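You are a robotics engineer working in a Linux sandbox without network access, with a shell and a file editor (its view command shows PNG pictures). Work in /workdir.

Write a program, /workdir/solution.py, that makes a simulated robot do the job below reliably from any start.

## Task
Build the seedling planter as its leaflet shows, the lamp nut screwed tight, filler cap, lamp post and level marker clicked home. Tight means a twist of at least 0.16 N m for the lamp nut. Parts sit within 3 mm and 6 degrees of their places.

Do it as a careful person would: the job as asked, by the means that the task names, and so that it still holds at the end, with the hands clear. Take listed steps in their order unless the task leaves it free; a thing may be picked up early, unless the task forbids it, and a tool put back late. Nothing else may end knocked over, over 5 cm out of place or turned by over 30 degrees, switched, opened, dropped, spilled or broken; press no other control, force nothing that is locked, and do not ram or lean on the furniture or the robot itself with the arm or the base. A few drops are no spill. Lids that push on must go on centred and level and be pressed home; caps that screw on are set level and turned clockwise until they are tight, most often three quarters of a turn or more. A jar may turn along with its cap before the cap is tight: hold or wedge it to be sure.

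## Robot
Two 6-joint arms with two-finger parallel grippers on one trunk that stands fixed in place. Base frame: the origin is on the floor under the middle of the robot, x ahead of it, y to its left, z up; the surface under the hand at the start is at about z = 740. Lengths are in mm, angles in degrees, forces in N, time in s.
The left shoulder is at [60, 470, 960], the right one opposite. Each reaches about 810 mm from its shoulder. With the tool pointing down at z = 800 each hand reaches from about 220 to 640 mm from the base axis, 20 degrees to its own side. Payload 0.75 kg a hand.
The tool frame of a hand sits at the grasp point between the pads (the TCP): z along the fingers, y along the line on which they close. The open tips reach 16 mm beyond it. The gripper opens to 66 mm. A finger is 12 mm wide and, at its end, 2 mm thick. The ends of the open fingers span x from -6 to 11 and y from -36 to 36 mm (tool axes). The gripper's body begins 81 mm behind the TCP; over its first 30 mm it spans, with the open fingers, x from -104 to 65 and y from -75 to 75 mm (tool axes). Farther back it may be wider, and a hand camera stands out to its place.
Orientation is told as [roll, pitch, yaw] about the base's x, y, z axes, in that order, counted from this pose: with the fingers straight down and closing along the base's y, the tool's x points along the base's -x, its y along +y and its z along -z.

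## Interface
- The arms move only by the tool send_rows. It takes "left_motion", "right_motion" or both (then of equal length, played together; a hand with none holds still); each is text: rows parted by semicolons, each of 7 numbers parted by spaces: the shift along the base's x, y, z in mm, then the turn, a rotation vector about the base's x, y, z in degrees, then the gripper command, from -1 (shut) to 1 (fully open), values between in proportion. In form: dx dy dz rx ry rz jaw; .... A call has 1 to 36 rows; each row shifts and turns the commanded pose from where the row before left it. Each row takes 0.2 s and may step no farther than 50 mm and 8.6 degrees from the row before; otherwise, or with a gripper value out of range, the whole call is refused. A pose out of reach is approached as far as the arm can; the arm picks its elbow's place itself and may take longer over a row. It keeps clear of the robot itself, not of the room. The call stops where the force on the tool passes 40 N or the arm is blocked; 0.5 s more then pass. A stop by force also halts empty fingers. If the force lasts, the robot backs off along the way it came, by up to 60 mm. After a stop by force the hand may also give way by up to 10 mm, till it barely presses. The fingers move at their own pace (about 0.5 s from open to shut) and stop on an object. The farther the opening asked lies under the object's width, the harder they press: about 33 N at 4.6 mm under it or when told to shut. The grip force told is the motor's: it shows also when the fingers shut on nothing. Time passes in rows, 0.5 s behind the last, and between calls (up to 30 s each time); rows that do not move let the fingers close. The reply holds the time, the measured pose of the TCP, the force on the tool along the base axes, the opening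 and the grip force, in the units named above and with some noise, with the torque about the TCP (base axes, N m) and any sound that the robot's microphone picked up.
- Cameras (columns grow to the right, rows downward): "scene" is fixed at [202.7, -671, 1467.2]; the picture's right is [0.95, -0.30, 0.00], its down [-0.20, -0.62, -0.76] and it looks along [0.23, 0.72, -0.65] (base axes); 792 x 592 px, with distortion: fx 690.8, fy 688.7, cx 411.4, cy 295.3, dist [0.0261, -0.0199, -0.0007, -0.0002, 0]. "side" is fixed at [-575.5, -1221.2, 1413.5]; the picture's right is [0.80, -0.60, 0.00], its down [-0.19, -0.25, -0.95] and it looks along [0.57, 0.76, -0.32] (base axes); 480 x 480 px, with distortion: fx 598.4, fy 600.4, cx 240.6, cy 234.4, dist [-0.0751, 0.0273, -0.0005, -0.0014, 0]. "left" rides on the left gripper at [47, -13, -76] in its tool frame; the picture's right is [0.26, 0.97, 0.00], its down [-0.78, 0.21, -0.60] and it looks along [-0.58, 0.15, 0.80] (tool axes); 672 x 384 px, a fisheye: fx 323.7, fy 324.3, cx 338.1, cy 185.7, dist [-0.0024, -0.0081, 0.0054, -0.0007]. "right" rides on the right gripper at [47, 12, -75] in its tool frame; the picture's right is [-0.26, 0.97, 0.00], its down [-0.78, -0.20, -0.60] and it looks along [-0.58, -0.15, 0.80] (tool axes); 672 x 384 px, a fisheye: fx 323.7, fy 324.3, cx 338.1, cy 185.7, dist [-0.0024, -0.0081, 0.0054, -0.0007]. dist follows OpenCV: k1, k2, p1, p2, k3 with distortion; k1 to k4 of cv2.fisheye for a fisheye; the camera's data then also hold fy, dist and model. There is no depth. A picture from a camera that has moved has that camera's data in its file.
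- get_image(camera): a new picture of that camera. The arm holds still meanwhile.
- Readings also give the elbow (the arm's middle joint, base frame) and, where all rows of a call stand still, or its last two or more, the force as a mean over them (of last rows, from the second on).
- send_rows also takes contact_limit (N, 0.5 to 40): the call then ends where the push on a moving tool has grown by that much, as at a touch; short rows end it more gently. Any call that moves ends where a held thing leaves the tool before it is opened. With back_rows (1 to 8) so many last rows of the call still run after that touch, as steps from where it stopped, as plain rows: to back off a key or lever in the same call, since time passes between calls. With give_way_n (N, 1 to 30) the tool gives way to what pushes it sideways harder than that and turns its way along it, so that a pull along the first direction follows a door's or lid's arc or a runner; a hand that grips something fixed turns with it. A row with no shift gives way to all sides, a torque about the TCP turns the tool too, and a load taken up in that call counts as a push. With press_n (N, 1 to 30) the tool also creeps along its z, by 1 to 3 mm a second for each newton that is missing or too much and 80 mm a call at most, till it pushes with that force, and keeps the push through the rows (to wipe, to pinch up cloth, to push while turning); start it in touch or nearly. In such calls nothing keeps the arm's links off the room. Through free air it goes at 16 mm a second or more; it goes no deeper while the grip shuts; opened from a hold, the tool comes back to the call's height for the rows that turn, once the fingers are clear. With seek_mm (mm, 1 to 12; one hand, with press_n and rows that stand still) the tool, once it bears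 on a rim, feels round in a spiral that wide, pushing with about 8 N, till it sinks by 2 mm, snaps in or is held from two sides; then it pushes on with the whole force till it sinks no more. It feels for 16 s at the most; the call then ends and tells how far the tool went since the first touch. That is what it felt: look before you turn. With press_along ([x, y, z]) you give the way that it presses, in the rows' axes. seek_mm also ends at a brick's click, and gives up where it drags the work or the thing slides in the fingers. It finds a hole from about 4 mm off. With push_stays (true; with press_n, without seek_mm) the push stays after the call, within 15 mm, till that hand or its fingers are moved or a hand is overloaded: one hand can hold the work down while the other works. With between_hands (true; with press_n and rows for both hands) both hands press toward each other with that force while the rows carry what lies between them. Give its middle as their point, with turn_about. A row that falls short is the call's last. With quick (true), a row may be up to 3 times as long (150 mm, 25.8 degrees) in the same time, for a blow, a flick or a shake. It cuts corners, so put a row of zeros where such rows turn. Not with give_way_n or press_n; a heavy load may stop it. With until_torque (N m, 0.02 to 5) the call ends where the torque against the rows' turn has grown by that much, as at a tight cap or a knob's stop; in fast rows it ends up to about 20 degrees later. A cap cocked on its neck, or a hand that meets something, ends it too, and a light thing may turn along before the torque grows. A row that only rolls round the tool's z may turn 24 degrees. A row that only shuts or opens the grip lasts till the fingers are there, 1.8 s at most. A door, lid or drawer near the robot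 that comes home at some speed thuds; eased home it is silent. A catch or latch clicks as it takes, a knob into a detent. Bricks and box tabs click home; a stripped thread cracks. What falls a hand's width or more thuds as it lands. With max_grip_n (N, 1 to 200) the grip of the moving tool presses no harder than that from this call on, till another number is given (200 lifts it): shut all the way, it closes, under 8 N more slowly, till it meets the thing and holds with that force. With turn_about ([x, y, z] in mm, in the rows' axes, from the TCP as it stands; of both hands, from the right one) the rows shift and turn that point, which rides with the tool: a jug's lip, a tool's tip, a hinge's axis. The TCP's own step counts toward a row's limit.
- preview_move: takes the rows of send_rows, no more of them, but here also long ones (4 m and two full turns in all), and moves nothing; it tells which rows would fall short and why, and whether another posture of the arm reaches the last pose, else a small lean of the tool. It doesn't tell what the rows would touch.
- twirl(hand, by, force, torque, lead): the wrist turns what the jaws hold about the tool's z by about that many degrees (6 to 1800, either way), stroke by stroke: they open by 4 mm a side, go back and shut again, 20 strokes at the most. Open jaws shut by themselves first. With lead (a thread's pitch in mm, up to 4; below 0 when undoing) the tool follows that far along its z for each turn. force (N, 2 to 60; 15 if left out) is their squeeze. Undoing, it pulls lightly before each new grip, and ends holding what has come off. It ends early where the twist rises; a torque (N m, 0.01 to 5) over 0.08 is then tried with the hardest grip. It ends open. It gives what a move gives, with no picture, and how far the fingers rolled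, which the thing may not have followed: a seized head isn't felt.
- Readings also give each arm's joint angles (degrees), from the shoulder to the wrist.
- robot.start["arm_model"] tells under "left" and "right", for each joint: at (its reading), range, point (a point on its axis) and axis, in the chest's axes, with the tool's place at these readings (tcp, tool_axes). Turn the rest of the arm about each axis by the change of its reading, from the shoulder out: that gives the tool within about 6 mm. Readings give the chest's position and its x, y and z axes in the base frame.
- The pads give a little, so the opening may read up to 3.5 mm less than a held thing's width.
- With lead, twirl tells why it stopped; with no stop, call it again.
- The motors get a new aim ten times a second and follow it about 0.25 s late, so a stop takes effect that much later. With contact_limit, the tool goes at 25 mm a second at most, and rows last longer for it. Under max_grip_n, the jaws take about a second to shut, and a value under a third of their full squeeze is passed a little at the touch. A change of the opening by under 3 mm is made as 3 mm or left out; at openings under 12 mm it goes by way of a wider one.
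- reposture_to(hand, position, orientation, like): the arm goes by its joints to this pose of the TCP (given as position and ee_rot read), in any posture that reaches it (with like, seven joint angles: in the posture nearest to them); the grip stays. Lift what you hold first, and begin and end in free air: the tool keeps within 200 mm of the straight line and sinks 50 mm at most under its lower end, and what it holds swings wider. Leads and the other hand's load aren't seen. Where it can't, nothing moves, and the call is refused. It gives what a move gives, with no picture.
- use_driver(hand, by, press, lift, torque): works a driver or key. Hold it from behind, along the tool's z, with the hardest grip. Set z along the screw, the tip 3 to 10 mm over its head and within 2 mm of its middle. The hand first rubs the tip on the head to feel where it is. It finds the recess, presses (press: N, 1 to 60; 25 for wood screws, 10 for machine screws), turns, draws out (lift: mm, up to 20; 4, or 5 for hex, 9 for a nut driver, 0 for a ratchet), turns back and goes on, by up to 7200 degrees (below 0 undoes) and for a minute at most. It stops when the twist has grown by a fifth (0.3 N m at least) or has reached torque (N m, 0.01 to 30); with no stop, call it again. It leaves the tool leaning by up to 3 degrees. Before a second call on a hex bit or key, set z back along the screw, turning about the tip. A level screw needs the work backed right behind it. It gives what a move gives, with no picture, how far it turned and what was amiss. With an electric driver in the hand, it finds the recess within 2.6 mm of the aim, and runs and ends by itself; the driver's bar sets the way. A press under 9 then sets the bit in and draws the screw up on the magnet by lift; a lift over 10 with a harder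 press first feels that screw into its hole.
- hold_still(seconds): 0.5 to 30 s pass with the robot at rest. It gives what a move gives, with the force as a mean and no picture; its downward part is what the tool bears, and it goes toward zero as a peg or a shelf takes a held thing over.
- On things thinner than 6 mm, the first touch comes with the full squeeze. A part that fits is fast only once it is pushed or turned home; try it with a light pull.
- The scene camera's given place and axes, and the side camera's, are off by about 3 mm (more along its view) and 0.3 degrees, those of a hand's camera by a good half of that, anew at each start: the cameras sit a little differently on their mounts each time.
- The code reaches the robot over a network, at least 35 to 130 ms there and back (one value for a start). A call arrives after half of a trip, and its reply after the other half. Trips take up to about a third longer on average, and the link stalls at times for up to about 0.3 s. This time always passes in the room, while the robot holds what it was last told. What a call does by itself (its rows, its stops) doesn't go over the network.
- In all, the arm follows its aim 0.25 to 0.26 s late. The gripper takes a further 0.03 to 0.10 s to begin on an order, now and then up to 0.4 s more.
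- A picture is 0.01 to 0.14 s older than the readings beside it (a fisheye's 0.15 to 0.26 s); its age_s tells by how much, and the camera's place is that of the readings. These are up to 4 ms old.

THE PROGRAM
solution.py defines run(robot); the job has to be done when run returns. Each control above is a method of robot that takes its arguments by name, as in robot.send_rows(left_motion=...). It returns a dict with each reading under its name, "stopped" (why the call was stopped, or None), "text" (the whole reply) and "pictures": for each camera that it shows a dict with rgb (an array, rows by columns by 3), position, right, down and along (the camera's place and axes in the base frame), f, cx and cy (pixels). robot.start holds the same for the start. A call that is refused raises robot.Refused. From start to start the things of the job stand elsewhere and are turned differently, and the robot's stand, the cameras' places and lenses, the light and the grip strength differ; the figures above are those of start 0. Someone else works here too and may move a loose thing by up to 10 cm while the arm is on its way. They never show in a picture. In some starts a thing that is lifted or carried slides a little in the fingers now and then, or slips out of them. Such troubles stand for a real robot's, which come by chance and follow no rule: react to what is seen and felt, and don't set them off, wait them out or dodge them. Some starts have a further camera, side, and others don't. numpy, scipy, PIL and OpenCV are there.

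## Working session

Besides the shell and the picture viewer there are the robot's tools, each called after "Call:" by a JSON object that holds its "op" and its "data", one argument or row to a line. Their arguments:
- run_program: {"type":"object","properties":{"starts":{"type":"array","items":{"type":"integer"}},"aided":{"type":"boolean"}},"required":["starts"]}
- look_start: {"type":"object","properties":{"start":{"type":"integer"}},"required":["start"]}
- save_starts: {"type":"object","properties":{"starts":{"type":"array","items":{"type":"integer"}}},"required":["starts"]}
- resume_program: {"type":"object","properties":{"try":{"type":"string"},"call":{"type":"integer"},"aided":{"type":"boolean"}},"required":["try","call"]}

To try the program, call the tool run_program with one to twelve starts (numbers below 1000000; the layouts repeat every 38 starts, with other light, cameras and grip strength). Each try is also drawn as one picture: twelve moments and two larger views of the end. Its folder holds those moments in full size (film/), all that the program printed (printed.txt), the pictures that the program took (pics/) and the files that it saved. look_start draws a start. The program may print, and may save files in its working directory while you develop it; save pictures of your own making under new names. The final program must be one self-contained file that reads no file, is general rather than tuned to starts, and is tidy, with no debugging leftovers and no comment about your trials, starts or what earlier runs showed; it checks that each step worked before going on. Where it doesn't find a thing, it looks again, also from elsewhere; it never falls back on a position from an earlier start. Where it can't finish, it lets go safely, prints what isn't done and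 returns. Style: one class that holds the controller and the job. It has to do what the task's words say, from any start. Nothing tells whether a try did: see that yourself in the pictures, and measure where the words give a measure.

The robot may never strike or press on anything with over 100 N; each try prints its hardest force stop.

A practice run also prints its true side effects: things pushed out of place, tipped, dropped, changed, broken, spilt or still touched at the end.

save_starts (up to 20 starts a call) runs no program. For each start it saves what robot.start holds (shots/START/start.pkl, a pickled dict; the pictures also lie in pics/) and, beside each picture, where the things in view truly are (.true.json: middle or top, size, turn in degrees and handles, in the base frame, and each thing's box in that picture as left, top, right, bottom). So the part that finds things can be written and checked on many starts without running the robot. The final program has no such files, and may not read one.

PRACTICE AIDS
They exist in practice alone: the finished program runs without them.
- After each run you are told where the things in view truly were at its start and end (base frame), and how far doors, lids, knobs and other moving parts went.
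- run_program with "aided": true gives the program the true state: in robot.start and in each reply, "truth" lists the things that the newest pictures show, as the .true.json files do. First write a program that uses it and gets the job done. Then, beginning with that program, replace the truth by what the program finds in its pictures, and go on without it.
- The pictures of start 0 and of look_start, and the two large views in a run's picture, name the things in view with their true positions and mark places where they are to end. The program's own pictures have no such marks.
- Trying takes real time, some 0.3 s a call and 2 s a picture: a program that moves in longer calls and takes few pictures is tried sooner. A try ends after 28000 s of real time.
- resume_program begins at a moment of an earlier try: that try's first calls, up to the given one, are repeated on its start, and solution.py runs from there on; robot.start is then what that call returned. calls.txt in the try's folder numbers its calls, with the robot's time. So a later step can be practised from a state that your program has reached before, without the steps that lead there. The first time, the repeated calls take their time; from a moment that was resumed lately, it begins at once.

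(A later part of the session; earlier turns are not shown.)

```bash
cd /workdir && cat src/3_models.py
```

```text
# ---------------------------------------------------------------- the kit

WORK_AREA = np.array([(235, -490), (860, 650)])
HOLES = [(x, -22) for x in (-105, -35, 35, 105)]
STEM, NECK, FENCE, SOCKET = (105, 30), (-105, 30), (-45, 28.2), (0, 78.2)


def on_side(foot, top):
    """The pose of a thing that lies on two points (radius, height) of its profile."""
    slope = math.atan2(top[0] - foot[0], top[1] - foot[1])
    return frame((-top[1] / 2, 0, foot[0] * math.cos(slope) - foot[1] * math.sin(slope)), turn((0, math.pi / 2 - slope, 0)))


def kind(parts, grips, fold=24, count=1, drop=0, sure=1.0, fallen=(), squeeze=200, holder=(), bulk=()):
    """A kind of part: it looks the same fold times in a turn, and a fit that scores sure is taken to be it.

    Its grips, the best first, are (pinch point, the tool's possible yaws, width); they press with no more than squeeze.
    It is let go drop above its seat. At first it stands in its holder, if it has one; later it may rest in other ways.
    """
    parked = frame(-parts[0].lo[2] * UP) if holder else STANDING
    return Bag(model=shape(*parts, bulk=bulk), standing=shape(*holder, *parts, bulk=bulk), grips=grips, fold=fold, count=count,
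               drop=drop, sure=sure, squeeze=squeeze, parked=parked, rests=[*fallen, *[parked] * len(holder)])


ANY, ALONG, ACROSS = range(0, 360, 15), (0, 180), (90, 270)
STANDING = np.eye(4)
HOLDER = block('wood', (21.7, 21.7), (0, 30))
KINDS = {
    'trough': kind([lathe('green', [(10.1, 0, 4.5), (10.7, 62, 2.4)], core=(134.1, 49.1)),
                    block('green', (17.7, 19.5), (0, 62), (0, 76.5)),
                    lathe(None, [(5.7, 6), (5.7, 62, 2.4)], core=(134.1, 49.1)), block(None, (8.3, 8.3), (20, 62), SOCKET),
                    block('black', (19.15, 15.1), (6, 12.5), FENCE), block(None, (17.95, 13.9), (6, 12.5), FENCE),
                    rod('black', 17.6, (6, 16), STEM), rod(None, 16.5, (6, 16), STEM)],
                   [((142.3, -10, 48), ACROSS, 6), ((-112, -57.3, 48), ALONG, 6), ((0, -57.3, 48), ALONG, 6)], fold=1, sure=1.1),
    'deck': kind([block('white', (145, 59.2), (7, 10.5)), block('white', (26, 6), (8, 33.5), (0, 19.8), 1.5),
                  rod('white', 13.3, (9, 22.7), NECK), rod(None, 10.2, (7, 22.7), NECK), rod(None, 5.2, (7, 10.5), STEM),
                  *[rod(None, 17.4, (7, 10.5), at) for at in HOLES]], [((0, 19.8, 20), ALONG, 12)], fold=1, sure=1.1),
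    'head': kind([block('white', (11, 40), (0, 18.3), (0, -50)), block('white', (13.9, 13.9), (0, 22.3)),
                  block(None, (8.3, 8.3), (0, 22.3)), block('white', (124.8, 23), (0, 18.3), (0, -100), 3.8)],
                 [((0, 0, 11), [270], 28), ((0, 0, 11), [90], 28)], fold=1, sure=1.1),
    'post': kind([block('steel', (7.95, 7.95), (5, 175)), block('black', (11.6, 11.6), (149.7, 155)),
                  rod('steel', 2.7, (174, 189), bevel=0.5)], [((0, 0, 166), ALONG + ACROSS, 16)], fold=4, sure=0.85,
                 fallen=[on_side((7.95, 5), (11.6, 149.7))], holder=[HOLDER]),
    'pump': kind([block('black', (17, 13), (0, 24.6), bevel=1.5), rod('blue', 6.9, (24.6, 50), bevel=1)],
                 [((0, 0, 18), ACROSS, 34), ((0, 0, 18), ALONG, 26), ((0, 0, 37), ANY, 14)], fold=2,
                 fallen=[on_side((17, 0), (17, 25)), on_side((13, 0), (13, 25)) @ upright(0, 0, 0, 90)]),
    'pot': kind([lathe('black', [(14, 0), (17.2, 32)]), rod('black', 20.1, (32, 41), bevel=0.3),
                 lathe(None, [(12, 3), (14.7, 41)])], [((0, 0, 37), ANY, 40)], count=4, drop=4,
                fallen=[on_side((14, 0), (20.1, 32))]),
    'plug': kind([lathe('brown', [(11.5, 0), (14.6, 50)])], [((0, 0, 43), ANY, 29)], count=4, drop=5,
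                 fallen=[on_side((11.5, 0), (14.6, 50))], bulk=[rod('green', 9, (50, 61))]),
    'dome': kind([lathe('clear', [(23, 0), (21.6, 41, 8.5)])], [((0, 0, z), ANY, 45) for z in (24, 29, 33)], count=4,
                 sure=0.6, squeeze=10, fallen=[on_side((23, 0), (21.9, 33))]),
    'float': kind([rod('white', 15, (0, 18.5), bevel=1), lathe('white', [(4.05, 18.5), (4.05, 83), (2.7, 85)])],
                  [((0, 0, 34), ANY, 8), ((0, 0, 60), ANY, 8)],
                  fallen=[on_side((15, 0), (15, 18)), on_side((15, 18), (4, 83))]),
    'cap': kind([rod('blue', 16.4, (0, 15.7), bevel=1)], [((0, 0, 9.5), ANY, 33)]),
    'nut': kind([lathe('black', [(14.7, 0, 2), (14.7, 16.5, 0.5)])], [((0, 0, 9.5), ANY, 29)], sure=0.85),
    'marker': kind([lathe('red', [(8, 0), (8, 11), (5, 15)])], [((0, 0, 8), ANY, 16)], fallen=[on_side((8, 0), (8, 11))]),
}
ELBOW_ROOM = shape(rod('black', 90, (0, 50)))
LEAFLET = kind([block('white', (150, 212), (-4, 1), (150, 0))], [], fold=1, sure=0.8)
LEAFLET_SLOPE = frame(R=turn((0, -60 * DEGREE, 0)))
# Kept clear of: the robot's stand, the wall, and the part of the table to the right of the kit.
SURROUNDINGS = [obstacle(shape(block('black', half, (0, height))), upright(*at)) for at, half, height in (
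    ((23, 0), (160, 700), 95), ((550, 760), (500, 100), 600), ((600, -680), (400, 200), 45))]
WORKPLACES = [upright(x, y, yaw=180) for x, y in ((392, 20), (392, 8), (384, 32), (376, 44), (370, 56))]
PINCH = np.array([4, 0, 11.0])
TILTS = (0, 10, -10, 20, -20, 30, -30, 38, -38, 45, -45, 52, -52)


def fitting(parent, seat, entry, reach=0, lean=0, slack=2, force=0, shake=0, play=(3, 5), tilts=TILTS, pinch=PINCH):
    """How a part goes in: its seat on its parent, how high above it they first meet, and the push that clicks it home.

    It enters leaning by so many degrees, with slack between its leading side and the wall there. That side is reach
    from its axis, below 0 where it goes over a peg. It is shaken down with that force, and may then seem off its seat
    by play (mm, degrees). The tool holds it at its point pinch, by one of the tilts.
    """
    return Bag(parent=parent, seat=frame(seat), entry=entry, reach=reach, lean=lean * DEGREE, slack=slack * bool(lean),
               force=force, shake=shake, play=np.multiply(play, (1, DEGREE)), tilts=tilts, pinch=pinch)


# The leaflet's steps, in its order.
FITTINGS = {
    'pump': [fitting('trough', (*FENCE, 6), 6.5, 21, 7)],
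    'float': [fitting('trough', (*STEM, 6), 10, 15, 7)],
    'deck': [fitting('trough', (0, 0, 56), 28, shake=2, play=(3, 1.4))],
    'marker': [fitting('deck', (*STEM, 26.5), 8.5, force=22)],
    'cap': [fitting('deck', (*NECK, 11), 11.7, -16, 7, force=22)],
    'pot': [fitting('deck', (*at, -21.5), 32) for at in HOLES[::-1]],
    'plug': [fitting('deck', (*at, -19.5), 39) for at in HOLES[::-1]],
    'dome': [fitting('deck', (*at, 10.5), 9, -23, 6, play=(4.5, 8)) for at in HOLES[::-1]],
    'post': [fitting('trough', (*SOCKET, 26.5), 30.5, 11, 8, 4, force=22, tilts=(0, -38, -45, -52))],
    'head': [fitting('post', (0, 0, 155), 20, -11, 8, 3)],
    'nut': [fitting('post', (0, 0, 182.6), 7.4, tilts=(0,), pinch=np.array([1, 0, 11.0]))],
}
BENEATH = {'plug': 'pot', 'dome': 'plug'}
# Ways to move a thing on the table; the second, by the very fingertips, is for one at the end of the arm's reach.
SHIFTS = [fitting(None, (0, 0, 0), 24, tilts=TILTS + (48, -48, 55, -55)),
          fitting(None, (0, 0, 0), 24, tilts=(48, -48, 52, -52, 55, -55, 58), pinch=PINCH + 7 * UP)]
STROKE, TIGHT = 148 * DEGREE, 0.3
EASY = 6


def towed(start, point, marks):
    """The poses that the trough slides through as a point of it is drawn from mark to mark."""
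    route = [start]
    for mark in marks:
        at = apply(route[-1], point)[:2]
        arm, step = at - route[-1][:2, 3], mark - at
        T = upright(0, 0, yaw=yaw_of(route[-1]) + (arm[0] * step[1] - arm[1] * step[0]) / (125 ** 2 + arm @ arm) / DEGREE)
        route.append(frame(np.r_[mark - apply(T, point)[:2], 0]) @ T)
    return route


# ---------------------------------------------------------------- an arm

UPPER_ARM, FOREARM, WRIST = np.array([59.6, 0, 300]), 300.0, 199.8
FLANGE = np.array([[0, 0, 1], [0, 1, 0], [-1, 0, 0.0]])
LIMITS = np.array([(-160, -98, -64, -168, 8, -170), (160, 69.2, 82, 168, 120, 170)]) * DEGREE
OVERRUN = np.array([10, 2, 2, 5, 3, 4.5]) * DEGREE
COMPLIANCE = np.array([0.27, 0.43, 0.3, 2.0, 0.9, 1.0]) * DEGREE / 1000
FRICTION = np.array([0.13, 1.1, 0.5, 0.2, 0.22, 0.18]) * DEGREE
LOCAL_LAG = np.array([0.04, 0.12, 0.12, 0.08, 0.1, 0.06]) * DEGREE


def forward(shoulder, q):
    """The tool's pose at the joint angles q, and a point on each joint's axis with its direction."""
    upper = turn((0, 0, q[0])) @ turn((0, q[1], 0))
    fore = upper @ turn((0, q[2], 0)) @ turn((q[3], 0, 0))
    hand = fore @ turn((0, q[4], 0)) @ turn((q[5], 0, 0))
    elbow = shoulder + upper @ UPPER_ARM
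    wrist = elbow + FOREARM * fore[:, 0]
    return (frame(wrist + WRIST * hand[:, 0], hand @ FLANGE), np.array([shoulder, shoulder, elbow, wrist, wrist, wrist]),
            np.array([UP, upper[:, 1], upper[:, 1], fore[:, 0], fore[:, 1], hand[:, 0]]))


def backward(shoulder, tool):
    """The joint angles of a tool's pose, elbow up; a stretched arm if it is out of reach."""
    x, y, z = tool[:3, 3] - WRIST * tool[:3, 2] - shoulder
    span, upper = math.hypot(x, y, z), math.hypot(*UPPER_ARM)
    bend = math.acos(max(-1, min(1, (span ** 2 - upper ** 2 - FOREARM ** 2) / (2 * upper * FOREARM))))
    rise = math.atan2(z, math.hypot(x, y)) + math.atan2(FOREARM * math.sin(bend), upper + FOREARM * math.cos(bend))
    crank, swing = math.atan2(UPPER_ARM[2], UPPER_ARM[0]), math.atan2(y, x)
    M = turn((0, rise - bend, 0)) @ turn((0, 0, -swing)) @ tool[:3, :3] @ FLANGE.T
    return np.array([swing, crank - rise, bend - crank, math.atan2(M[1, 0], -M[2, 0]),
                     math.acos(max(-1, min(1, M[0, 0]))), math.atan2(M[0, 1], M[0, 2])])


def torques(points, axes, at, force):
    """The joints' torques (N mm) from a force at a point of the tool."""
    return (axes * np.cross(at - points, force)).sum(1)


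def weight_on_joints(shoulder, q):
    """About what the arm's own weight puts on each joint, in N m."""
    tool, points, axes = forward(shoulder, q)
    masses = [(tool[:3, 3] - 110 * tool[:3, 2], 6), (points[3], 3), (points[2], 2)]
    return sum(torques(points, axes, at, -0.008 * UP) * (np.arange(6) < joints) for at, joints in masses)


def lattice(x, y, z, radius):
    """Balls of a radius at all combinations of these coordinates."""
    return np.array([(*p, radius) for p in itertools.product(x, y, z)], float)


def hand_balls(opening):
    """Balls (x, y, z, radius) in the tool's frame that stand for the hand with its cameras."""
    finger = [lattice(np.linspace(*x, 3), y, [z], radius) for x, y, z, radius in (
        ((-1, 9), (0, 2.4), 16, 0), ((-4, 10.5), (0.8, 5.7), 8, 0.5), ((-7, 12), (1.6, 9), 0, 1),
        ((-11, 15), (2.6, 13), -10, 1), ((-15, 18), (3.5, 17), -20, 1.5), ((-21, 22), (6, 15, 23.5), -35, 2),
        ((-26, 30), (8, 17, 25), -50, 3), ((-20, 20), (30, 40), -59, 4))]
    finger = np.vstack(finger) + [0, opening / 2, 0, 0]
    return np.vstack([finger, finger * [1, -1, 1, 1], lattice((-18, 0, 18), np.linspace(-71, 71, 11), [-89], 8),
                      lattice((28, 45, 62), (-18, 0, 18), (-75, -90), 10),
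                      lattice((-35, -55, -75, -96), (-15, 15), (-108, -134), 12),
                      lattice([0], [0], (-125, -150, -175, -200), 42)])


def grasp(point, yaw, tilt, pinch=PINCH):
    """The tool's pose in a thing's frame when it pinches that point."""
    return frame(point) @ pointing(yaw, tilt) @ frame(-pinch)


def swung(base, angle):
    """A held thing's pose in the tool's frame, once it has swung between the fingertips by so many degrees."""
    return frame(PINCH, turn((0, angle * DEGREE, 0))) @ frame(-PINCH) @ base


def points_of(model, pose, radius=0):
    """Some points of a model's edges and flanks at a pose, as balls."""
    P = np.vstack([model.P, model.flanks[:, [0, 1, 3]]])
    P = apply(pose, P[::len(P) // 200 + 1])
    return np.c_[P, np.full(len(P), radius)]


def lifted(T, rise):
    return frame((0, 0, rise)) @ T


def backed(tool, way):
    """A tool's pose drawn back; a tilted one turns a little steeper, so that the wrist stays bent at full reach."""
    return frame(apply(tool, -way * UP), turn(np.cross(UP, tool[:3, 2]) * way / 500) @ tool[:3, :3])


def lifting(thing, start):
    """The poses that a thing is lifted through. A lying post would swing in the fingers, so it is first raised on its foot."""
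    poses = [start]
    if thing.name == 'post' and lean_of(start) > 45:
        foot, axis = np.r_[start[:2, 3] + 5 * start[:2, 2], TABLE], unit(np.cross(start[:3, 2], UP))
        poses = [frame(foot, turn(axis * angle * DEGREE)) @ frame(-foot) @ start for angle in range(0, 73, 18)]
    return poses[1:] + [lifted(poses[-1], 45 if start[2, 3] > TABLE + 3 else 38 if thing.name == 'post' else 22)]


def awkwardness(tool):
    """A cost for a tilted tool, and for a camera that looks at the fingertips from low down."""
    sight = tool[:3, :3] @ unit(PINCH - MOUNT[:3, 3] * [1, 0, 1])
    return ((180 - lean_of(tool)) / 35) ** 2 + (max(math.acos(-sight[2]) / DEGREE - 42, 0) / 20) ** 2


def straight(start, goal):
    way = difference(start, goal)
    return [start @ nudge(way * share) for share in np.linspace(0, 1, int(norm(way[:3]) / 12) + 2)]


def paced(shoulder, path, fastest=42):
    """The rows along a path of joint angles: slow at both ends, and within a row's limits between."""
    tools = [forward(shoulder, q)[0] for q in path]
    steps = np.array([difference(a, b) for a, b in zip(tools, tools[1:])])
    way = np.r_[0, np.cumsum(np.maximum(norm(steps[:, :3]), 310 * norm(steps[:, 3:])) + 1e-6)]
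    marks = [0]
    while marks[-1] < way[-1]:
        marks.append(marks[-1] + min(fastest, 10 + 0.8 * marks[-1], 2.5 + 0.5 * (way[-1] - marks[-1])))
    return np.array([np.interp(marks[1:], way, joint) for joint in path.T]).T


HOVER, STAGE, PICK_SPARE, PLACE_SPARE = 50, 17, 18, 9
# What the arm's error model leaves over, and the least error of a fit.
LOCAL_ERROR = np.array([0.6, 0.6, 0.6, 0.12 * DEGREE, 0.12 * DEGREE, 0.12 * DEGREE])
FIT_ERROR = np.array([0.15, 0.15, 0.2, 0.15 * DEGREE, 0.15 * DEGREE, 0.1 * DEGREE])
SURVEY = [[(450, 90), (570, 70), (540, 280), (690, 430), (430, 450)], [(450, -40), (570, -30), (540, -210), (690, -320), (420, -330)]]
SEARCH_SPOTS = np.array([(x, y) for y in (60, 260, 480, -140, -340) for x in (340, 520, 700)])
PARKING_SPOTS = np.array([(x, y) for x in range(262, 600, 20) for y in range(-420, 560, 20)])
```

```bash
cd /workdir && cat src/4_class.py
```

```text
class Trouble(Exception):
    """A step did not work."""


class Builder:
    """The controller and the job."""

    def __init__(self, robot):
        self.robot = robot
        self.x, self.P = np.zeros(0), np.zeros((0, 0))
        self.hands = [self.new_hand(name) for name in MOUNTS]
        self.things = [self.new_thing(name, kind) for name, kind in KINDS.items() for _ in range(kind.count)]
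        self.prior, self.fixtures = self.P.copy(), list(SURROUNDINGS)
        self.floor, self.snaps, self.workplace, self.jostled = 960, 0, None, False
        self.read(robot.start)
        for hand in self.hands:
            self.reckon_aim(hand)
            hand.looked = hand.q

    def new_hand(self, name):
        """An arm's state. Its errors are: joint offsets, their sag under weight, the base's shift, and a local rest."""
        start = self.robot.start
        points = np.add(start['arm_model'][name]['point'], start['chest position'])
        errors = np.r_[np.array([0.6, 0.7, 0.7, 3, 2.5, 3]) * DEGREE, np.array([0, 0.06, 0.06, 0.3, 0.3, 0]) * DEGREE,
                       7, 5, 4, LOCAL_ERROR]
        return Bag(name=name, shoulder=np.r_[points[0, :2], points[1, 2]], slot=self.new_states(errors),
                   mount=MOUNTS[name], tables=[], opening=66.0, held=None, holds=[], out=True, stopped=None, side=np.zeros(6),
                   lag=np.r_[-300 * COMPLIANCE, FRICTION, np.zeros(13)],
                   lag_doubt=np.diag(np.r_[120 * COMPLIANCE, 0.3 * FRICTION, LOCAL_LAG, np.zeros(7)] ** 2))

    def new_thing(self, name, kind):
        """A thing's state. It is at base in its parent's frame; on the table it has no parent, and one of its rests.

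        Seen is the score of its fit in the last picture, or 0, and sightings count the plain views that have borne it out.
        Hints are the places where something like it has shown while it was missing.
        """
        return Bag(name=name, kind=kind, model=kind.model, slot=self.new_states(np.zeros(6)), parent=None, base=None,
                   rest=STANDING, known=False, vanished=False, lost=False, seen=0, sightings=0, hints=[], done=False, number=None)

    def all(self, name):
        return [thing for thing in self.things if thing.name == name]

    def the(self, name):
        return self.all(name)[0]

    # ------------------------------------------------------------ driving

    def read(self, reply):
        self.snaps += 'snap' in (reply.get('heard') or '')
        for hand in self.hands:
            R = Rotation.from_euler('xyz', reply[hand.name + '_ee_rot'], degrees=True).as_matrix() * [-1, 1, -1]
            hand.q = backward(hand.shoulder, frame(reply[hand.name + '_position'], R))
            hand.gap = reply[hand.name + '_finger_gap']
            hand.twist = -R[:, 2] @ reply[hand.name + '_ft_torque']

    def lag_terms(self, hand, q, side):
        """What the joints trail their aims by, term by term: the arm's weight, friction, a local rest, and the load."""
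        tool, points, axes = forward(hand.shoulder, q)
        load = COMPLIANCE * torques(points, axes, tool[:3, 3], UP)
        return np.c_[np.diag(weight_on_joints(hand.shoulder, q)), np.diag(side), np.eye(6), load, np.zeros((6, 6))]

    def aim_for(self, hand, q, side):
        return q + self.lag_terms(hand, q, side) @ hand.lag

    def reckon_aim(self, hand):
        """Takes the commanded pose from the readings, as is needed whenever the robot itself has set it."""
        hand.aim = forward(hand.shoulder, self.aim_for(hand, hand.q, np.zeros(6)))[0]
        hand.lag_doubt[19:] = hand.lag_doubt[:, 19:] = 0
        hand.lag_doubt[19:, 19:] = np.diag(np.repeat([7, 0.8 * DEGREE], 3) ** 2)

    def note_load(self, hand, weight):
        hand.lag[18] = weight
        hand.lag_doubt[18] = hand.lag_doubt[:, 18] = 0
        hand.lag_doubt[18, 18] = (weight / 2) ** 2

    def learn_lag(self, hand, moved, way):
        """Refines the lag's terms, and the commanded pose, by where the moved joints have come to rest."""
        kept = np.ones(25)
        kept[12:18] = math.exp(-way / 0.3 - 0.02)
        hand.lag *= kept
        hand.lag_doubt *= np.outer(kept, kept)
        hand.lag_doubt[6:18, 6:18] += np.diag(np.r_[0.06 * FRICTION, LOCAL_LAG] ** 2) * (1 - kept[12] ** 2)
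        tool, points, axes = forward(hand.shoulder, hand.q)
        by_pose = np.linalg.inv(np.c_[np.cross(axes, tool[:3, 3] - points), axes @ tool[:3, :3]].T)[moved]
        H = np.c_[self.lag_terms(hand, hand.q, hand.side)[moved, :19], -by_pose]
        noise = by_pose @ np.diag(np.repeat([0.2, 0.15 * DEGREE], 3) ** 2) @ by_pose.T + np.eye(len(H)) * (0.02 * DEGREE) ** 2
        surprise = (backward(hand.shoulder, hand.aim) - self.aim_for(hand, hand.q, hand.side))[moved]
        spread = H @ hand.lag_doubt @ H.T + noise
        # A joint that rests far from where it should has stuck or met something, and counts for little.
        spread += np.diag(np.maximum(surprise ** 2 - 6 * spread.diagonal(), 0))
        gain = hand.lag_doubt @ H.T @ np.linalg.inv(spread)
        hand.lag += gain @ surprise
        hand.lag_doubt -= gain @ H @ hand.lag_doubt
        hand.aim = frame(hand.lag[19:22]) @ hand.aim @ frame(R=turn(hand.lag[22:]))
        hand.lag[19:] = 0

    def send(self, hand, aims, row_turn=8.5, **options):
        """Sends the commanded pose through these joint angles. Returns whether all rows ran."""
        rows = []
        for aim in aims:
            goal = forward(hand.shoulder, aim)[0]
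            step = np.r_[goal[:3, 3] - hand.aim[:3, 3], hand.aim[:3, :3] @ difference(hand.aim, goal)[3:] / DEGREE]
            n = int(max(norm(step[:3]) / 49, norm(step[3:]) / row_turn)) + 1
            rows += [' '.join('%.4f' % v for v in (*step / n, hand.opening / 33 - 1))] * n
            hand.aim = goal
        for i in range(0, len(rows), 36):
            reply = self.robot.send_rows(**{hand.name + '_motion': ';'.join(rows[i:i + 36])}, **options)
            self.read(reply)
            hand.stopped = reply['stopped']
            whole = not reply['stopped'] and 'out of reach' not in reply['text']
            if not whole:
                self.reckon_aim(hand)
            if hand.held:
                self.check_hold(hand)
            if not whole:
                return False
        return True

    def check_hold(self, hand):
        """Notes by the fingers' gap that the held thing has slipped out, or has slid down and hangs by its thinner top."""
        thing, top = hand.held, hand.held.model.parts[-1]
        pinched = apply(inverse(thing.base @ nudge(self.x[thing.slot])), PINCH)[2]
        if hand.gap < 2:
            hand.held = None
            self.note_load(hand, 0)
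            self.lose(thing)
            raise Trouble('the %s slipped out' % thing.name)
        if hand.gap < top.hi[0] - top.lo[0] and pinched < top.lo[2]:
            slide = frame((pinched - (top.lo[2] + top.hi[2]) / 2) * UP)
            self.put(thing, hand, thing.base @ nudge(self.x[thing.slot]) @ slide, [3, 0.3, 3, 0.5, 1.5, 0.5])
            hand.holds = []

    def drive(self, hand, path, free=True):
        """Moves along a path of joint angles, a row each, with each joint's aim ahead of it by its lag."""
        start, at, aims = hand.q, hand.q, []
        for q in path:
            moves = abs(q - at) > 0.025 * DEGREE
            side = np.where(moves, np.sign(q - at), hand.side)
            if not aims and (side != hand.side).any():
                aims.append(self.aim_for(hand, at, side))
            hand.side, at = side, np.where(moves, q, at)
            aims.append(self.aim_for(hand, at, side))
        whole = self.send(hand, aims + aims[-1:])
        if free and (hand.stopped or norm(difference(*(forward(hand.shoulder, q)[0] for q in (hand.q, at)))[:3]) > 35):
            raise Trouble('the %s hand was held up' % hand.name)
        if whole and free and (at != start).any():
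            self.learn_lag(hand, at != start, norm(at - start))
        return whole

    def glide(self, hand, goal, step=12.0, free=True):
        """Moves the tool straight to a true pose, step mm a row, and slower at the end."""
        start = self.pose(hand)
        way = difference(start, goal)
        n = int(max(norm(way[:3]), 150 * norm(way[3:])) / step) + 1
        shares = np.r_[np.arange(1, n) / n, 1 - 0.3 / n, 1] if n > 1 else [1]
        return self.drive(hand, [self.joints(hand, start @ nudge(way * share)) for share in shares], free)

    def settle(self, hand, goal, point, tolerance):
        """Brings the tool to a true pose until its point is within tolerance, sideways, of where it should be."""
        for _ in range(4):
            here = self.pose(hand)
            miss = apply(goal, point) - apply(here, point)
            if norm(miss * [1, 1, 0.3]) < tolerance and norm(difference(here, goal)[3:]) < (0.3 + tolerance) * DEGREE:
                break
            self.glide(hand, goal)

    def roll(self, hand, angle, **options):
        """Rolls the tool to that angle of its last joint; the other joints are aimed at the middle of their friction."""
        if hand.side[:5].any():
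            hand.side = np.zeros(6)
            self.send(hand, [self.aim_for(hand, hand.q, hand.side)])
        aim = backward(hand.shoulder, hand.aim)
        aims = np.linspace(aim, np.r_[aim[:5], angle], int(abs(angle - aim[5]) / (20 * DEGREE)) + 2)
        self.send(hand, [*aims[1:], aims[-1]], 24, **options)

    def grip(self, hand, opening, squeeze=200):
        hand.opening = opening
        self.send(hand, [backward(hand.shoulder, hand.aim)] * 3, max_grip_n=squeeze)

    # ------------------------------------------------------------ where things are

    def new_states(self, spreads):
        n = len(self.x)
        self.x, self.P = np.r_[self.x, 0 * spreads], block_diag(self.P, np.diag(spreads ** 2))
        return slice(n, len(self.x))

    def locate(self, node):
        """The true pose of a hand or thing, and how the filter's states nudge it in the base frame."""
        if node is None:
            return np.eye(4), np.zeros((6, len(self.x)))
        x = self.x[node.slot]
        if hasattr(node, 'shoulder'):
            sag = weight_on_joints(node.shoulder, node.q)
            T, points, axes = forward(self.shoulder(node), node.q + x[:6] + sag * x[6:12])
            T, twists = T @ nudge(x[15:]), np.c_[np.cross(points, axes), axes].T
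            J = np.zeros((6, len(self.x)))
            J[:, node.slot] = np.c_[twists, twists * sag, np.eye(6, 3), adjoint(T)]
        else:
            T, J = self.locate(node.parent)
            T = T @ node.base @ nudge(x)
            J[:, node.slot] += adjoint(T)
        return T, J

    def pose(self, node):
        return self.locate(node)[0]

    def shoulder(self, hand):
        """Where an arm's shoulder truly is."""
        return hand.shoulder + self.x[hand.slot][12:15]

    def joints(self, hand, tool):
        """The readings at which the tool truly has this pose."""
        x = self.x[hand.slot]
        q = backward(self.shoulder(hand), tool @ inverse(nudge(x[15:]))) - x[:6]
        return q - weight_on_joints(hand.shoulder, q) * x[6:12]

    def put(self, thing, parent, base, spreads, rest=STANDING):
        """Notes that a thing is at base in its parent's frame, to within spreads (mm, degrees)."""
        thing.parent, thing.base, thing.rest, thing.known = parent, base, rest, True
        thing.model = thing.kind.standing if parent is None and rest is STANDING else thing.kind.model
        self.x[thing.slot] = self.P[thing.slot] = self.P[:, thing.slot] = 0
        self.loosen(thing, spreads)

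    def ground(self, thing, pose):
        """How high above the table a lost thing would rest at a place: there it may be in the trough or on the deck."""
        trough, deck = self.the('trough'), self.the('deck')
        if not thing.lost or thing.model.size > 100 or (abs(difference(self.pose(trough), pose)[:2]) > (145, 60)).any():
            return 0
        return 66.5 if deck.done else 6

    def put_on_table(self, thing, pose, rest, shift, yaw, leaning=False):
        """Notes that a thing rests below pose, to within a shift and a yaw. Above the table it may always be leaning."""
        place = pose @ inverse(rest)
        level, turns = self.ground(thing, place), thing.kind.fold < 24 or lean_of(rest) > 1
        self.put(thing, None, upright(*place[:2, 3], TABLE + level, yaw_of(place)) @ rest,
                 [shift, shift, *((4, 8, 8) if level or leaning else (0.3, 0.1, 0.1)), yaw * turns], rest)

    def lose(self, thing):
        """Notes that a thing has gone from where it was put, and may have fallen over."""
        thing.lost = True
        self.put_on_table(thing, self.pose(thing), thing.kind.parked, 20, 0)
        thing.known = False

    def loosen(self, thing, spreads):
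        """Adds doubt to a thing's pose: in its upright axes, but for a held thing in the tool's, about the pinch."""
        about = inverse(thing.base) @ frame(PINCH) if hasattr(thing.parent, 'shoulder') else inverse(thing.rest)
        A = adjoint(about) * np.array(spreads) * [1, 1, 1, DEGREE, DEGREE, DEGREE]
        self.P[thing.slot, thing.slot] += A @ A.T

    def relative(self, hand, thing):
        """A thing's pose in a hand camera's frame, and how the filter's states nudge it."""
        (tool, by_hand), (T, by_thing) = self.locate(hand), self.locate(thing)
        return inverse(tool @ hand.mount) @ T, adjoint(inverse(T)) @ (by_thing - by_hand)

    def absorb(self, hand, thing, found):
        """Updates the filter with a fit."""
        centred = adjoint(frame(thing.model.middle))
        floor = centred @ np.diag(FIT_ERROR ** 2) @ centred.T
        prior = self.x
        for _ in range(3):
            pose, J = self.relative(hand, thing)
            gain = self.P @ J.T @ np.linalg.inv(np.eye(6) + found.weights @ (J @ self.P @ J.T + floor))
            self.x = prior + gain @ (found.pull + found.weights @ (difference(pose, found.pose) + J @ (self.x - prior)))
        self.P = self.P - gain @ found.weights @ J @ self.P
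        self.P = (self.P + self.P.T) / 2
        thing.seen = found.score

    # ------------------------------------------------------------ looking

    def photograph(self, hand):
        data = self.robot.get_image(camera=hand.name)['pictures'][hand.name]
        pic = picture(data, hand.mount, hand.gap)
        usual = np.median(hand.tables, 0) if hand.tables else np.array([4.8, -0.27, 0.03])
        table = table_colour(pic, usual, (0.05, 0.06) if hand.tables else (0.5, 0.1))
        if table is not None:
            hand.tables.append(table)
            usual = np.r_[table[0], np.median(hand.tables, 0)[1:]]
        develop(pic, usual)
        return pic

    def match(self, pic, hand, thing, farthest=np.inf):
        """Fits a thing's model to a picture, from where the filter expects it."""
        pose, J = self.relative(hand, thing)
        middle = apply(pose, thing.model.middle)
        if norm(middle) > 520 + thing.model.size or middle[2] < -thing.model.size:
            return None
        others = []
        for other in self.things:
            if other.known and other is not thing:
                place = self.relative(hand, other)[0]
                there = apply(place, other.model.middle)
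                if norm(unit(there) - unit(middle)) < other.model.size / norm(there) + thing.model.size / norm(middle):
                    others.append((other.model, place))
        return fit(pic, thing.model, pose, J @ self.P @ J.T, others, farthest)

    def refit(self, pic, hand, thing, spreads, bases):
        """Fits a thing where it should be, or else wherever it is plainly seen within spreads of one of the bases."""
        found = max((self.match(pic, hand, thing, farthest) for farthest in (4, np.inf)), key=lambda f: f.score if f else 0)
        best = found, thing.base, self.P.copy()
        score, hits = (found.score, found.support * found.count) if found else (0, 0)
        self.loosen(thing, spreads)
        for base in bases:
            if score > thing.kind.sure + (0.15 if base is bases[0] else -0.1):
                break
            thing.base = base
            found = self.match(pic, hand, thing)
            if found:
                if (found.score > max(0.9 * thing.kind.sure, score + 0.15) and found.contrast > 0.3 * thing.kind.sure
                        and found.support * found.count > max(15, 1.15 * hits)):
                    best = found, thing.base, self.P
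                score, hits = max(score, found.score), max(hits, found.support * found.count)
        found, thing.base, self.P = best
        if found and found.score > 0.15 + 0.3 * thing.kind.sure:
            self.absorb(hand, thing, found)

    def follow_held(self, pic, hand, thing):
        """A held thing is where it was in an earlier picture that shows it at the same pixels; else it is fitted anew.

        It may have slid down in the fingers, and the long post may have swung between them.
        """
        now = grain(pic)
        for before, base in hand.holds:
            if unmoved(before, now):
                self.put(thing, hand, base, [0.3, 0.2, 0.4, 0.3, 0.5, 0.3])
                thing.seen = 1
                return
        self.loosen(thing, [1, 0.2, 1.5, 0.4, 1.5, 0.4])
        if thing.name == 'post':
            self.follow_swing(pic, hand, thing)
            return self.refit(pic, hand, thing, [4, 0.5, 5, 1, 8, 1], [swung(thing.base, a) for a in (0, 20, -20, 40, -40)])
        self.refit(pic, hand, thing, [2.5, 0.5, 2.5, 1, 3, 1], [frame(-4 * self.pose(hand)[2, :3]) @ thing.base])
        if thing.seen:
            shown = silhouette(pic, thing.model, self.relative(hand, thing)[0]) & pic.free
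            hand.holds.append((now * shown[..., None], thing.base @ nudge(self.x[thing.slot])))

    def follow_swing(self, pic, hand, thing):
        """A degree counts at a long thing's foot, so of many small swings the one is taken that fits most of its edges."""
        base, hits = thing.base, {}
        for swing in np.arange(-9, 9.1, 1.5):
            thing.base = swung(base, swing)
            found = self.match(pic, hand, thing)
            hits[swing] = (found.hits if found and found.hits > 0.45 * len(found.edges.P) else 0) - abs(swing)
        thing.base = swung(base, max(hits, key=hits.get))

    def follow_lying(self, pic, hand, thing, wanted):
        """Fits a thing on the table; one that ought to show well and doesn't is no longer known.

        A weak or partial fit may lie in a wrong place, so it counts only where the thing is closely known already.
        """
        self.loosen(thing, [0.3, 0.3, 0.02, 0.01, 0.01, 0.1])
        found, sure = self.match(pic, hand, thing), thing.kind.sure
        if found is None:
            return
        plain_view = found.share > 0.8 and not wanted
        if found.score > (sure - 0.15 if plain_view else 0.25 + 0.35 * sure):
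            if wanted or found.doubt < 20 or found.share > 0.6 and found.score > sure + 0.1:
                self.absorb(hand, thing, found)
                thing.sightings += plain_view and found.score > sure
        elif found.score < 0.5 * sure and found.share > 0.5 or plain_view and not thing.sightings:
            if norm(found.pose[:3, 3]) < 380:
                thing.known, thing.vanished = False, True

    def look(self, hand, *wanted):
        """Takes a picture, follows the wanted things and those on the table, and seeks the missing ones.

        Returns whether all wanted things were seen.
        """
        pic = self.photograph(hand)
        local = slice(hand.slot.stop - 6, hand.slot.stop)
        kept = math.exp(-norm(hand.q - hand.looked) / 0.5 - 0.02)
        hand.looked = hand.q
        self.x[local] *= kept
        self.P[local] *= kept
        self.P[:, local] *= kept
        self.P[local, local] += np.diag(LOCAL_ERROR ** 2) * (1 - kept ** 2)
        for thing in self.things:
            thing.seen = 0
        for thing in wanted:
            if thing is hand.held:
                self.follow_held(pic, hand, thing)
            elif thing.parent:
                self.refit(pic, hand, thing, [3, 3, 5, 6, 6, 3 * (thing.kind.fold < 24)], [thing.base])
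            elif thing.known:
                self.follow_lying(pic, hand, thing, True)
        for thing in sorted(self.things, key=lambda thing: thing.kind.count):
            if thing.known and not thing.parent and all(thing is not other for other in wanted):
                self.follow_lying(pic, hand, thing, False)
        # The best fits are taken first: they set the arm's errors right, and explain what others might be mistaken for.
        missing = [(thing, len(thing.hints)) for thing in self.things if not thing.known]
        for margin in (0.25, 0):
            for thing, hints_before in missing:
                if not thing.known and (margin or len(thing.hints) > hints_before):
                    self.discover(pic, hand, thing, thing.kind.sure + margin)
        return all(thing.seen for thing in wanted)

    def discover(self, pic, hand, thing, least):
        """Seeks a thing where it last was, and among the pixels that no known thing explains; if lost, on the trough too.

        The foot of any black part may pass for the nut, so the nut gives way to a part that is found in its place.
        """
        nut, places = self.the('nut'), [] if thing.base is None else [(self.pose(thing), thing.rest)]
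        for level in {0, self.ground(thing, self.pose(self.the('trough'))) if thing.lost else 0}:
            unknown = pic.free.copy()
            for other in self.things:
                if other.known and other is not nut and not (level and other.name in ('trough', 'deck')):
                    unknown &= ~silhouette(pic, other.model, self.relative(hand, other)[0])
            for rest in [STANDING, *thing.kind.rests * thing.lost]:
                fold = 1 if lean_of(rest) > 1 else thing.kind.fold
                model = thing.kind.standing if rest is STANDING else thing.kind.model
                yaws = [0] if fold == 24 else np.arange(0, 360 / fold, 22.5 if model.size < 60 else 6 if thing.lost else 12)
                rests = [upright(0, 0, TABLE + level, yaw) @ rest for yaw in yaws]
                places += [(guess, rest) for guess in guesses(pic, self.pose(hand) @ hand.mount, model, rests, unknown)
                           if self.ground(thing, guess @ inverse(rest)) == level]
        self.try_places(pic, hand, thing, places, least)
        if thing.known and thing is not nut and nut.known and not nut.parent:
            nut.known = norm(difference(self.pose(nut), self.pose(thing))[:3]) > 20

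    def try_places(self, pic, hand, thing, places, least, share=0.6):
        """Fits a thing from each of these (pose, rest) on the table; takes the best with at least that score and share seen.

        An outline may fit in several ways, such as end for end; a way that meets far more edges rules out the others.
        """
        last, fits = (None if thing.base is None else self.pose(thing), thing.rest, thing.model), []
        for (pose, rest), leaning in itertools.product(places, range(1 + thing.lost)):
            self.put_on_table(thing, pose, rest, 8, 8, leaning)
            found = self.match(pic, hand, thing)
            if found and found.score > thing.kind.sure - 0.3:
                found.score -= 0.1 * leaning
                found.middle, found.start = apply(found.pose, thing.model.middle), (pose, rest, 20, 15, leaning)
                fits.append(found)
        fits.sort(key=lambda found: 0.15 * (lean_of(found.start[1]) > 1) - found.score)
        thing.known, self.x[thing.slot], (thing.base, thing.rest, thing.model) = False, 0, last
        thing.hints += [apply(self.pose(hand) @ hand.mount, found.middle) for found in fits[::-1]]
        for found in fits:
            rival = max(other.hits for other in fits if norm(other.middle - found.middle) < thing.model.size / 2)
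            if found.score > least and found.share > share and found.count > 20 and found.hits > 0.75 * rival:
                self.put_on_table(thing, *found.start)
                thing.sightings, thing.hints = 0, []
                return self.absorb(hand, thing, found)
```

```bash
cd /workdir && cat src/5_plan.py
```

```text
    # ------------------------------------------------------------ planning

    def obstacles(self, *but):
        """All that stands about, but for these things."""
        return self.fixtures + [obstacle(t.model, self.pose(t)) for t in self.things
                                if t.base is not None and all(t is not b for b in but)]

    def clearance(self, balls, obstacles):
        """The least distance from these balls (base frame) to the obstacles, up to 30 mm."""
        P, radius, least = balls[:, :3], balls[:, 3], 30.0
        for model, to_model, middle in obstacles:
            near = norm(P - middle) - radius < model.size + least
            if near.any():
                least = min(least, (distance(model.solids, apply(to_model, P[near])) - radius[near]).min())
        return least

    def room(self, hand, tool, balls, obstacles):
        """How clear of the table and the obstacles the forearm and these balls (tool's frame) are."""
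        points = forward(hand.shoulder, backward(hand.shoulder, tool))[1]
        balls = np.vstack([np.c_[apply(tool, balls[:, :3]), balls[:, 3]],
                           np.c_[np.linspace(points[2], points[3], 7), np.full(7, 45)]])
        return min(self.clearance(balls, obstacles), (balls[:, 2] - balls[:, 3]).min() - TABLE)

    def strain(self, hand, *tools):
        """A cost for how near to its limits the arm is at these poses of the tool."""
        worst = 0
        for tool in tools:
            q = backward(self.shoulder(hand), tool) - self.x[hand.slot][:6]
            if (q < LIMITS[0]).any() or (q > LIMITS[1]).any():
                return np.inf
            q = q / DEGREE
            excess = np.array([(q[1] - 58) / 10, (-42 - q[2]) / 18, abs(q[3]) / 70, (32 - q[4]) / 15, (q[4] - 102) / 5,
                               (abs(q[5]) - 150) / 20]).clip(0)
            worst = max(worst, excess @ excess)
        return worst

    def grip_room(self, hand, tool, width, picking, obstacles):
        """How clear the hand is where it picks up or lets go a thing of that width, and on its way from there."""
        opening = min(width + (PICK_SPARE if picking else PLACE_SPARE), 66)
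        balls = hand_balls(opening)
        balls[:, 3] -= 6 * (balls[:, 2] > 0)
        least = self.room(hand, tool, balls, obstacles)
        if least >= 1:
            wide = hand_balls(66 if picking else opening)
            least = min(least, self.room(hand, backed(tool, HOVER / 2), balls, obstacles),
                        *(self.room(hand, lifted(backed(tool, HOVER), rise), wide, obstacles) for rise in (0, 45, 90)))
        return least

    def plan(self, thing, start, goal, how, ignored=None):
        """The best way to carry a thing from start to goal: its cost, the hand, the grasp and the thing's spin at the goal."""
        obstacles, turns, options = self.obstacles(thing, ignored), np.arange(0, 360, 360 // thing.kind.fold), []
        lifts = lifting(thing, start)
        for hand, (rank, (point, yaws, width)), tilt in itertools.product(self.hands, enumerate(thing.kind.grips), how.tilts):
            picks, places = {}, {}
            for yaw in yaws:
                tool, *later = (pose @ grasp(point, yaw, tilt, how.pinch) for pose in [start] + lifts)
                picks[yaw] = self.strain(hand, tool, backed(tool, HOVER), *later) + awkwardness(tool) / 3
            for yaw in np.unique(np.add.outer(yaws, turns) % 360):
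                tool = goal @ grasp(point, yaw, tilt, how.pinch)
                places[yaw] = self.strain(hand, tool, lifted(tool, how.entry + STAGE)) + awkwardness(tool)
            for yaw, spin in itertools.product(yaws, turns):
                cost = picks[yaw] + places[(yaw + spin) % 360] + rank
                if cost < np.inf:
                    options.append((cost + abs(wrap(yaw_of(goal) + spin - yaw_of(start))) / 600,
                                    hand, point, width, tilt, yaw, spin))
        best, rooms = Bag(cost=np.inf), {}
        for cost, hand, point, width, tilt, yaw, spin in sorted(options, key=lambda option: option[0]):
            if cost > best.cost:
                break
            for picking, pose, angle in ((True, start, yaw), (False, lifted(goal, thing.kind.drop), (yaw + spin) % 360)):
                key = picking, hand.name, point, width, tilt, angle
                if key not in rooms:
                    rooms[key] = self.grip_room(hand, pose @ grasp(point, angle, tilt, how.pinch), width, picking, obstacles)
                cost += np.inf if rooms[key] < 1 else (max(8 - rooms[key], 0) / 4) ** 2
            if cost < best.cost:
                best = Bag(cost=cost, hand=hand, grasp=grasp(point, yaw, tilt, how.pinch), spin=upright(0, 0, 0, spin),
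                           width=width)
        return best

    def easiest_shift(self, thing, ignored=None):
        """The least that it costs to lift a thing and set it down again, and by which of the shifts."""
        for how in SHIFTS:
            cost = self.plan(thing, self.pose(thing), self.pose(thing), how, ignored).cost
            if cost < np.inf:
                break
        return cost, how

    def free_seats(self, thing, rest, yaws, kept_clear=()):
        """Poses on the table, well apart from each other and from all else, for a thing to be set down at; the near first."""
        start, obstacles, given = self.pose(thing), self.obstacles(thing) + list(kept_clear), []
        for spot in sorted(PARKING_SPOTS, key=lambda spot: norm(spot - start[:2, 3]) + spot[0]):
            if all(norm(spot - other) > 45 for other in given):
                for seat in (upright(*spot, yaw=yaw) @ rest for yaw in yaws):
                    if self.clearance(points_of(thing.model, seat, 10), obstacles) >= 30:
                        given.append(spot)
                        yield seat

    def raised(self, hand, tool, height):
        """The tool's pose lifted to at least that height, and drawn in as far as the arm's reach asks."""
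        tool = lifted(tool, max(height - tool[2, 3], 0))
        inward = unit((hand.shoulder - tool[:3, 3]) * [1, 1, 0])
        for _ in range(40 * (height > 0)):
            q = backward(self.shoulder(hand), tool) / DEGREE
            if q[2] > -58 and q[4] < 118:
                break
            tool = frame(6 * inward) @ tool
        return tool

    def travel(self, hand, goal):
        """Takes the tool to a true pose, no higher than is needed to pass over what stands between."""
        for other in self.hands:
            if other is not hand and other.out:
                self.rest(other)
        hand.out = True
        start, obstacles, shoulder = self.pose(hand), self.obstacles(hand.held), self.shoulder(hand)
        balls = hand_balls(max(hand.opening, hand.gap))
        if hand.held:
            balls = np.vstack([balls, points_of(hand.held.model, inverse(start) @ self.pose(hand.held))])
        ends = [(tool[:3, 3], self.room(hand, tool, balls, obstacles)) for tool in (start, goal)]

        def lack(q):
            """By how much the hand has too little room; right above the ends it needs hardly more than it has there."""
            tool = forward(shoulder, q)[0]
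            need = min(22, *(room - 1 + norm((tool[:3, 3] - end) * [0.5, 0.5, 0.1]) for end, room in ends))
            return max(need - self.room(hand, tool, balls, obstacles), 0)

        best, heights = Bag(cost=np.inf, lack=np.inf), [0, *np.arange(min(start[2, 3], goal[2, 3]) + 25, 1130, 25)]
        for pair in [*zip(heights, heights), *itertools.permutations(heights[::2], 2)]:
            over = [self.raised(hand, tool, height) for tool, height in zip((start, goal), pair)]
            cost = (over[0][2, 3] + over[1][2, 3]) / 100
            if cost > best.cost or pair[0] != pair[1] and best.lack < 6:
                continue
            up, down = ([backward(shoulder, tool) for tool in straight(*leg)] for leg in ((start, over[0]), (over[1], goal)))
            across = np.linspace(up[-1], down[0], int(abs(down[0] - up[-1]) @ [35, 35, 25, 10, 12, 8]) + 2)
            path = np.vstack([up, across, down])
            beyond = abs(path - path.clip(*LIMITS))
            if (beyond < beyond[[0, -1]].max(0) + OVERRUN).all():
                lacks = [max(map(lack, leg)) for leg in (up, across, down)]
                if cost + sum(lacks) < best.cost:
                    best = Bag(cost=cost + sum(lacks), lack=max(lacks), path=path)
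        if best.lack > 15:
            raise Trouble('no free way for the %s hand' % hand.name)
        errors = np.linspace(hand.q - best.path[0], self.joints(hand, goal) - best.path[-1], len(best.path))
        self.drive(hand, paced(hand.shoulder, best.path + errors))

    def rest(self, hand):
        """Takes a hand out of the other's way."""
        others_out = [other.out for other in self.hands]
        for other in self.hands:
            other.out = False
        self.travel(hand, frame(hand.shoulder * [1, 0.9, 0] + [230, 0, 990]) @ pointing(0, 0))
        for other, out in zip(self.hands, others_out):
            other.out = out and other is not hand

    def view(self, hand, point, distance=300, avoid=()):
        """Takes a hand to where its camera sees a point well, from another side than the directions in avoid."""
        obstacles, balls, here, options = self.obstacles(hand.held), hand_balls(66), hand.q, []
        for yaw, tilt, far in itertools.product(range(-180, 180, 20), (-15, 0, 15, 30), (1, 1.2, 1.45)):
            tool = pointing(yaw, tilt)
            sight = tool[:3, :3] @ unit(np.array([-0.42 if hand.held is None else -0.25, 0, 1]))
            tool[:3, 3] = point - far * distance * sight - tool[:3, :3] @ hand.mount[:3, 3]
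            cost = self.strain(hand, tool)
            if cost < np.inf:
                cost += 4 * (far - 1) + norm(backward(hand.shoulder, tool) - here) / 2 + (tilt / 40) ** 2
                options.append((cost + sum(4 * math.exp(-(norm(sight - s) / 0.35) ** 2) for s in avoid), tool, sight))
        for _, tool, sight in sorted(options, key=lambda option: option[0]):
            if self.room(hand, tool, balls, obstacles) > 25 + 40 * bool(hand.held) and tool[2, 3] > self.floor:
                self.travel(hand, tool)
                return sight
        return None
```

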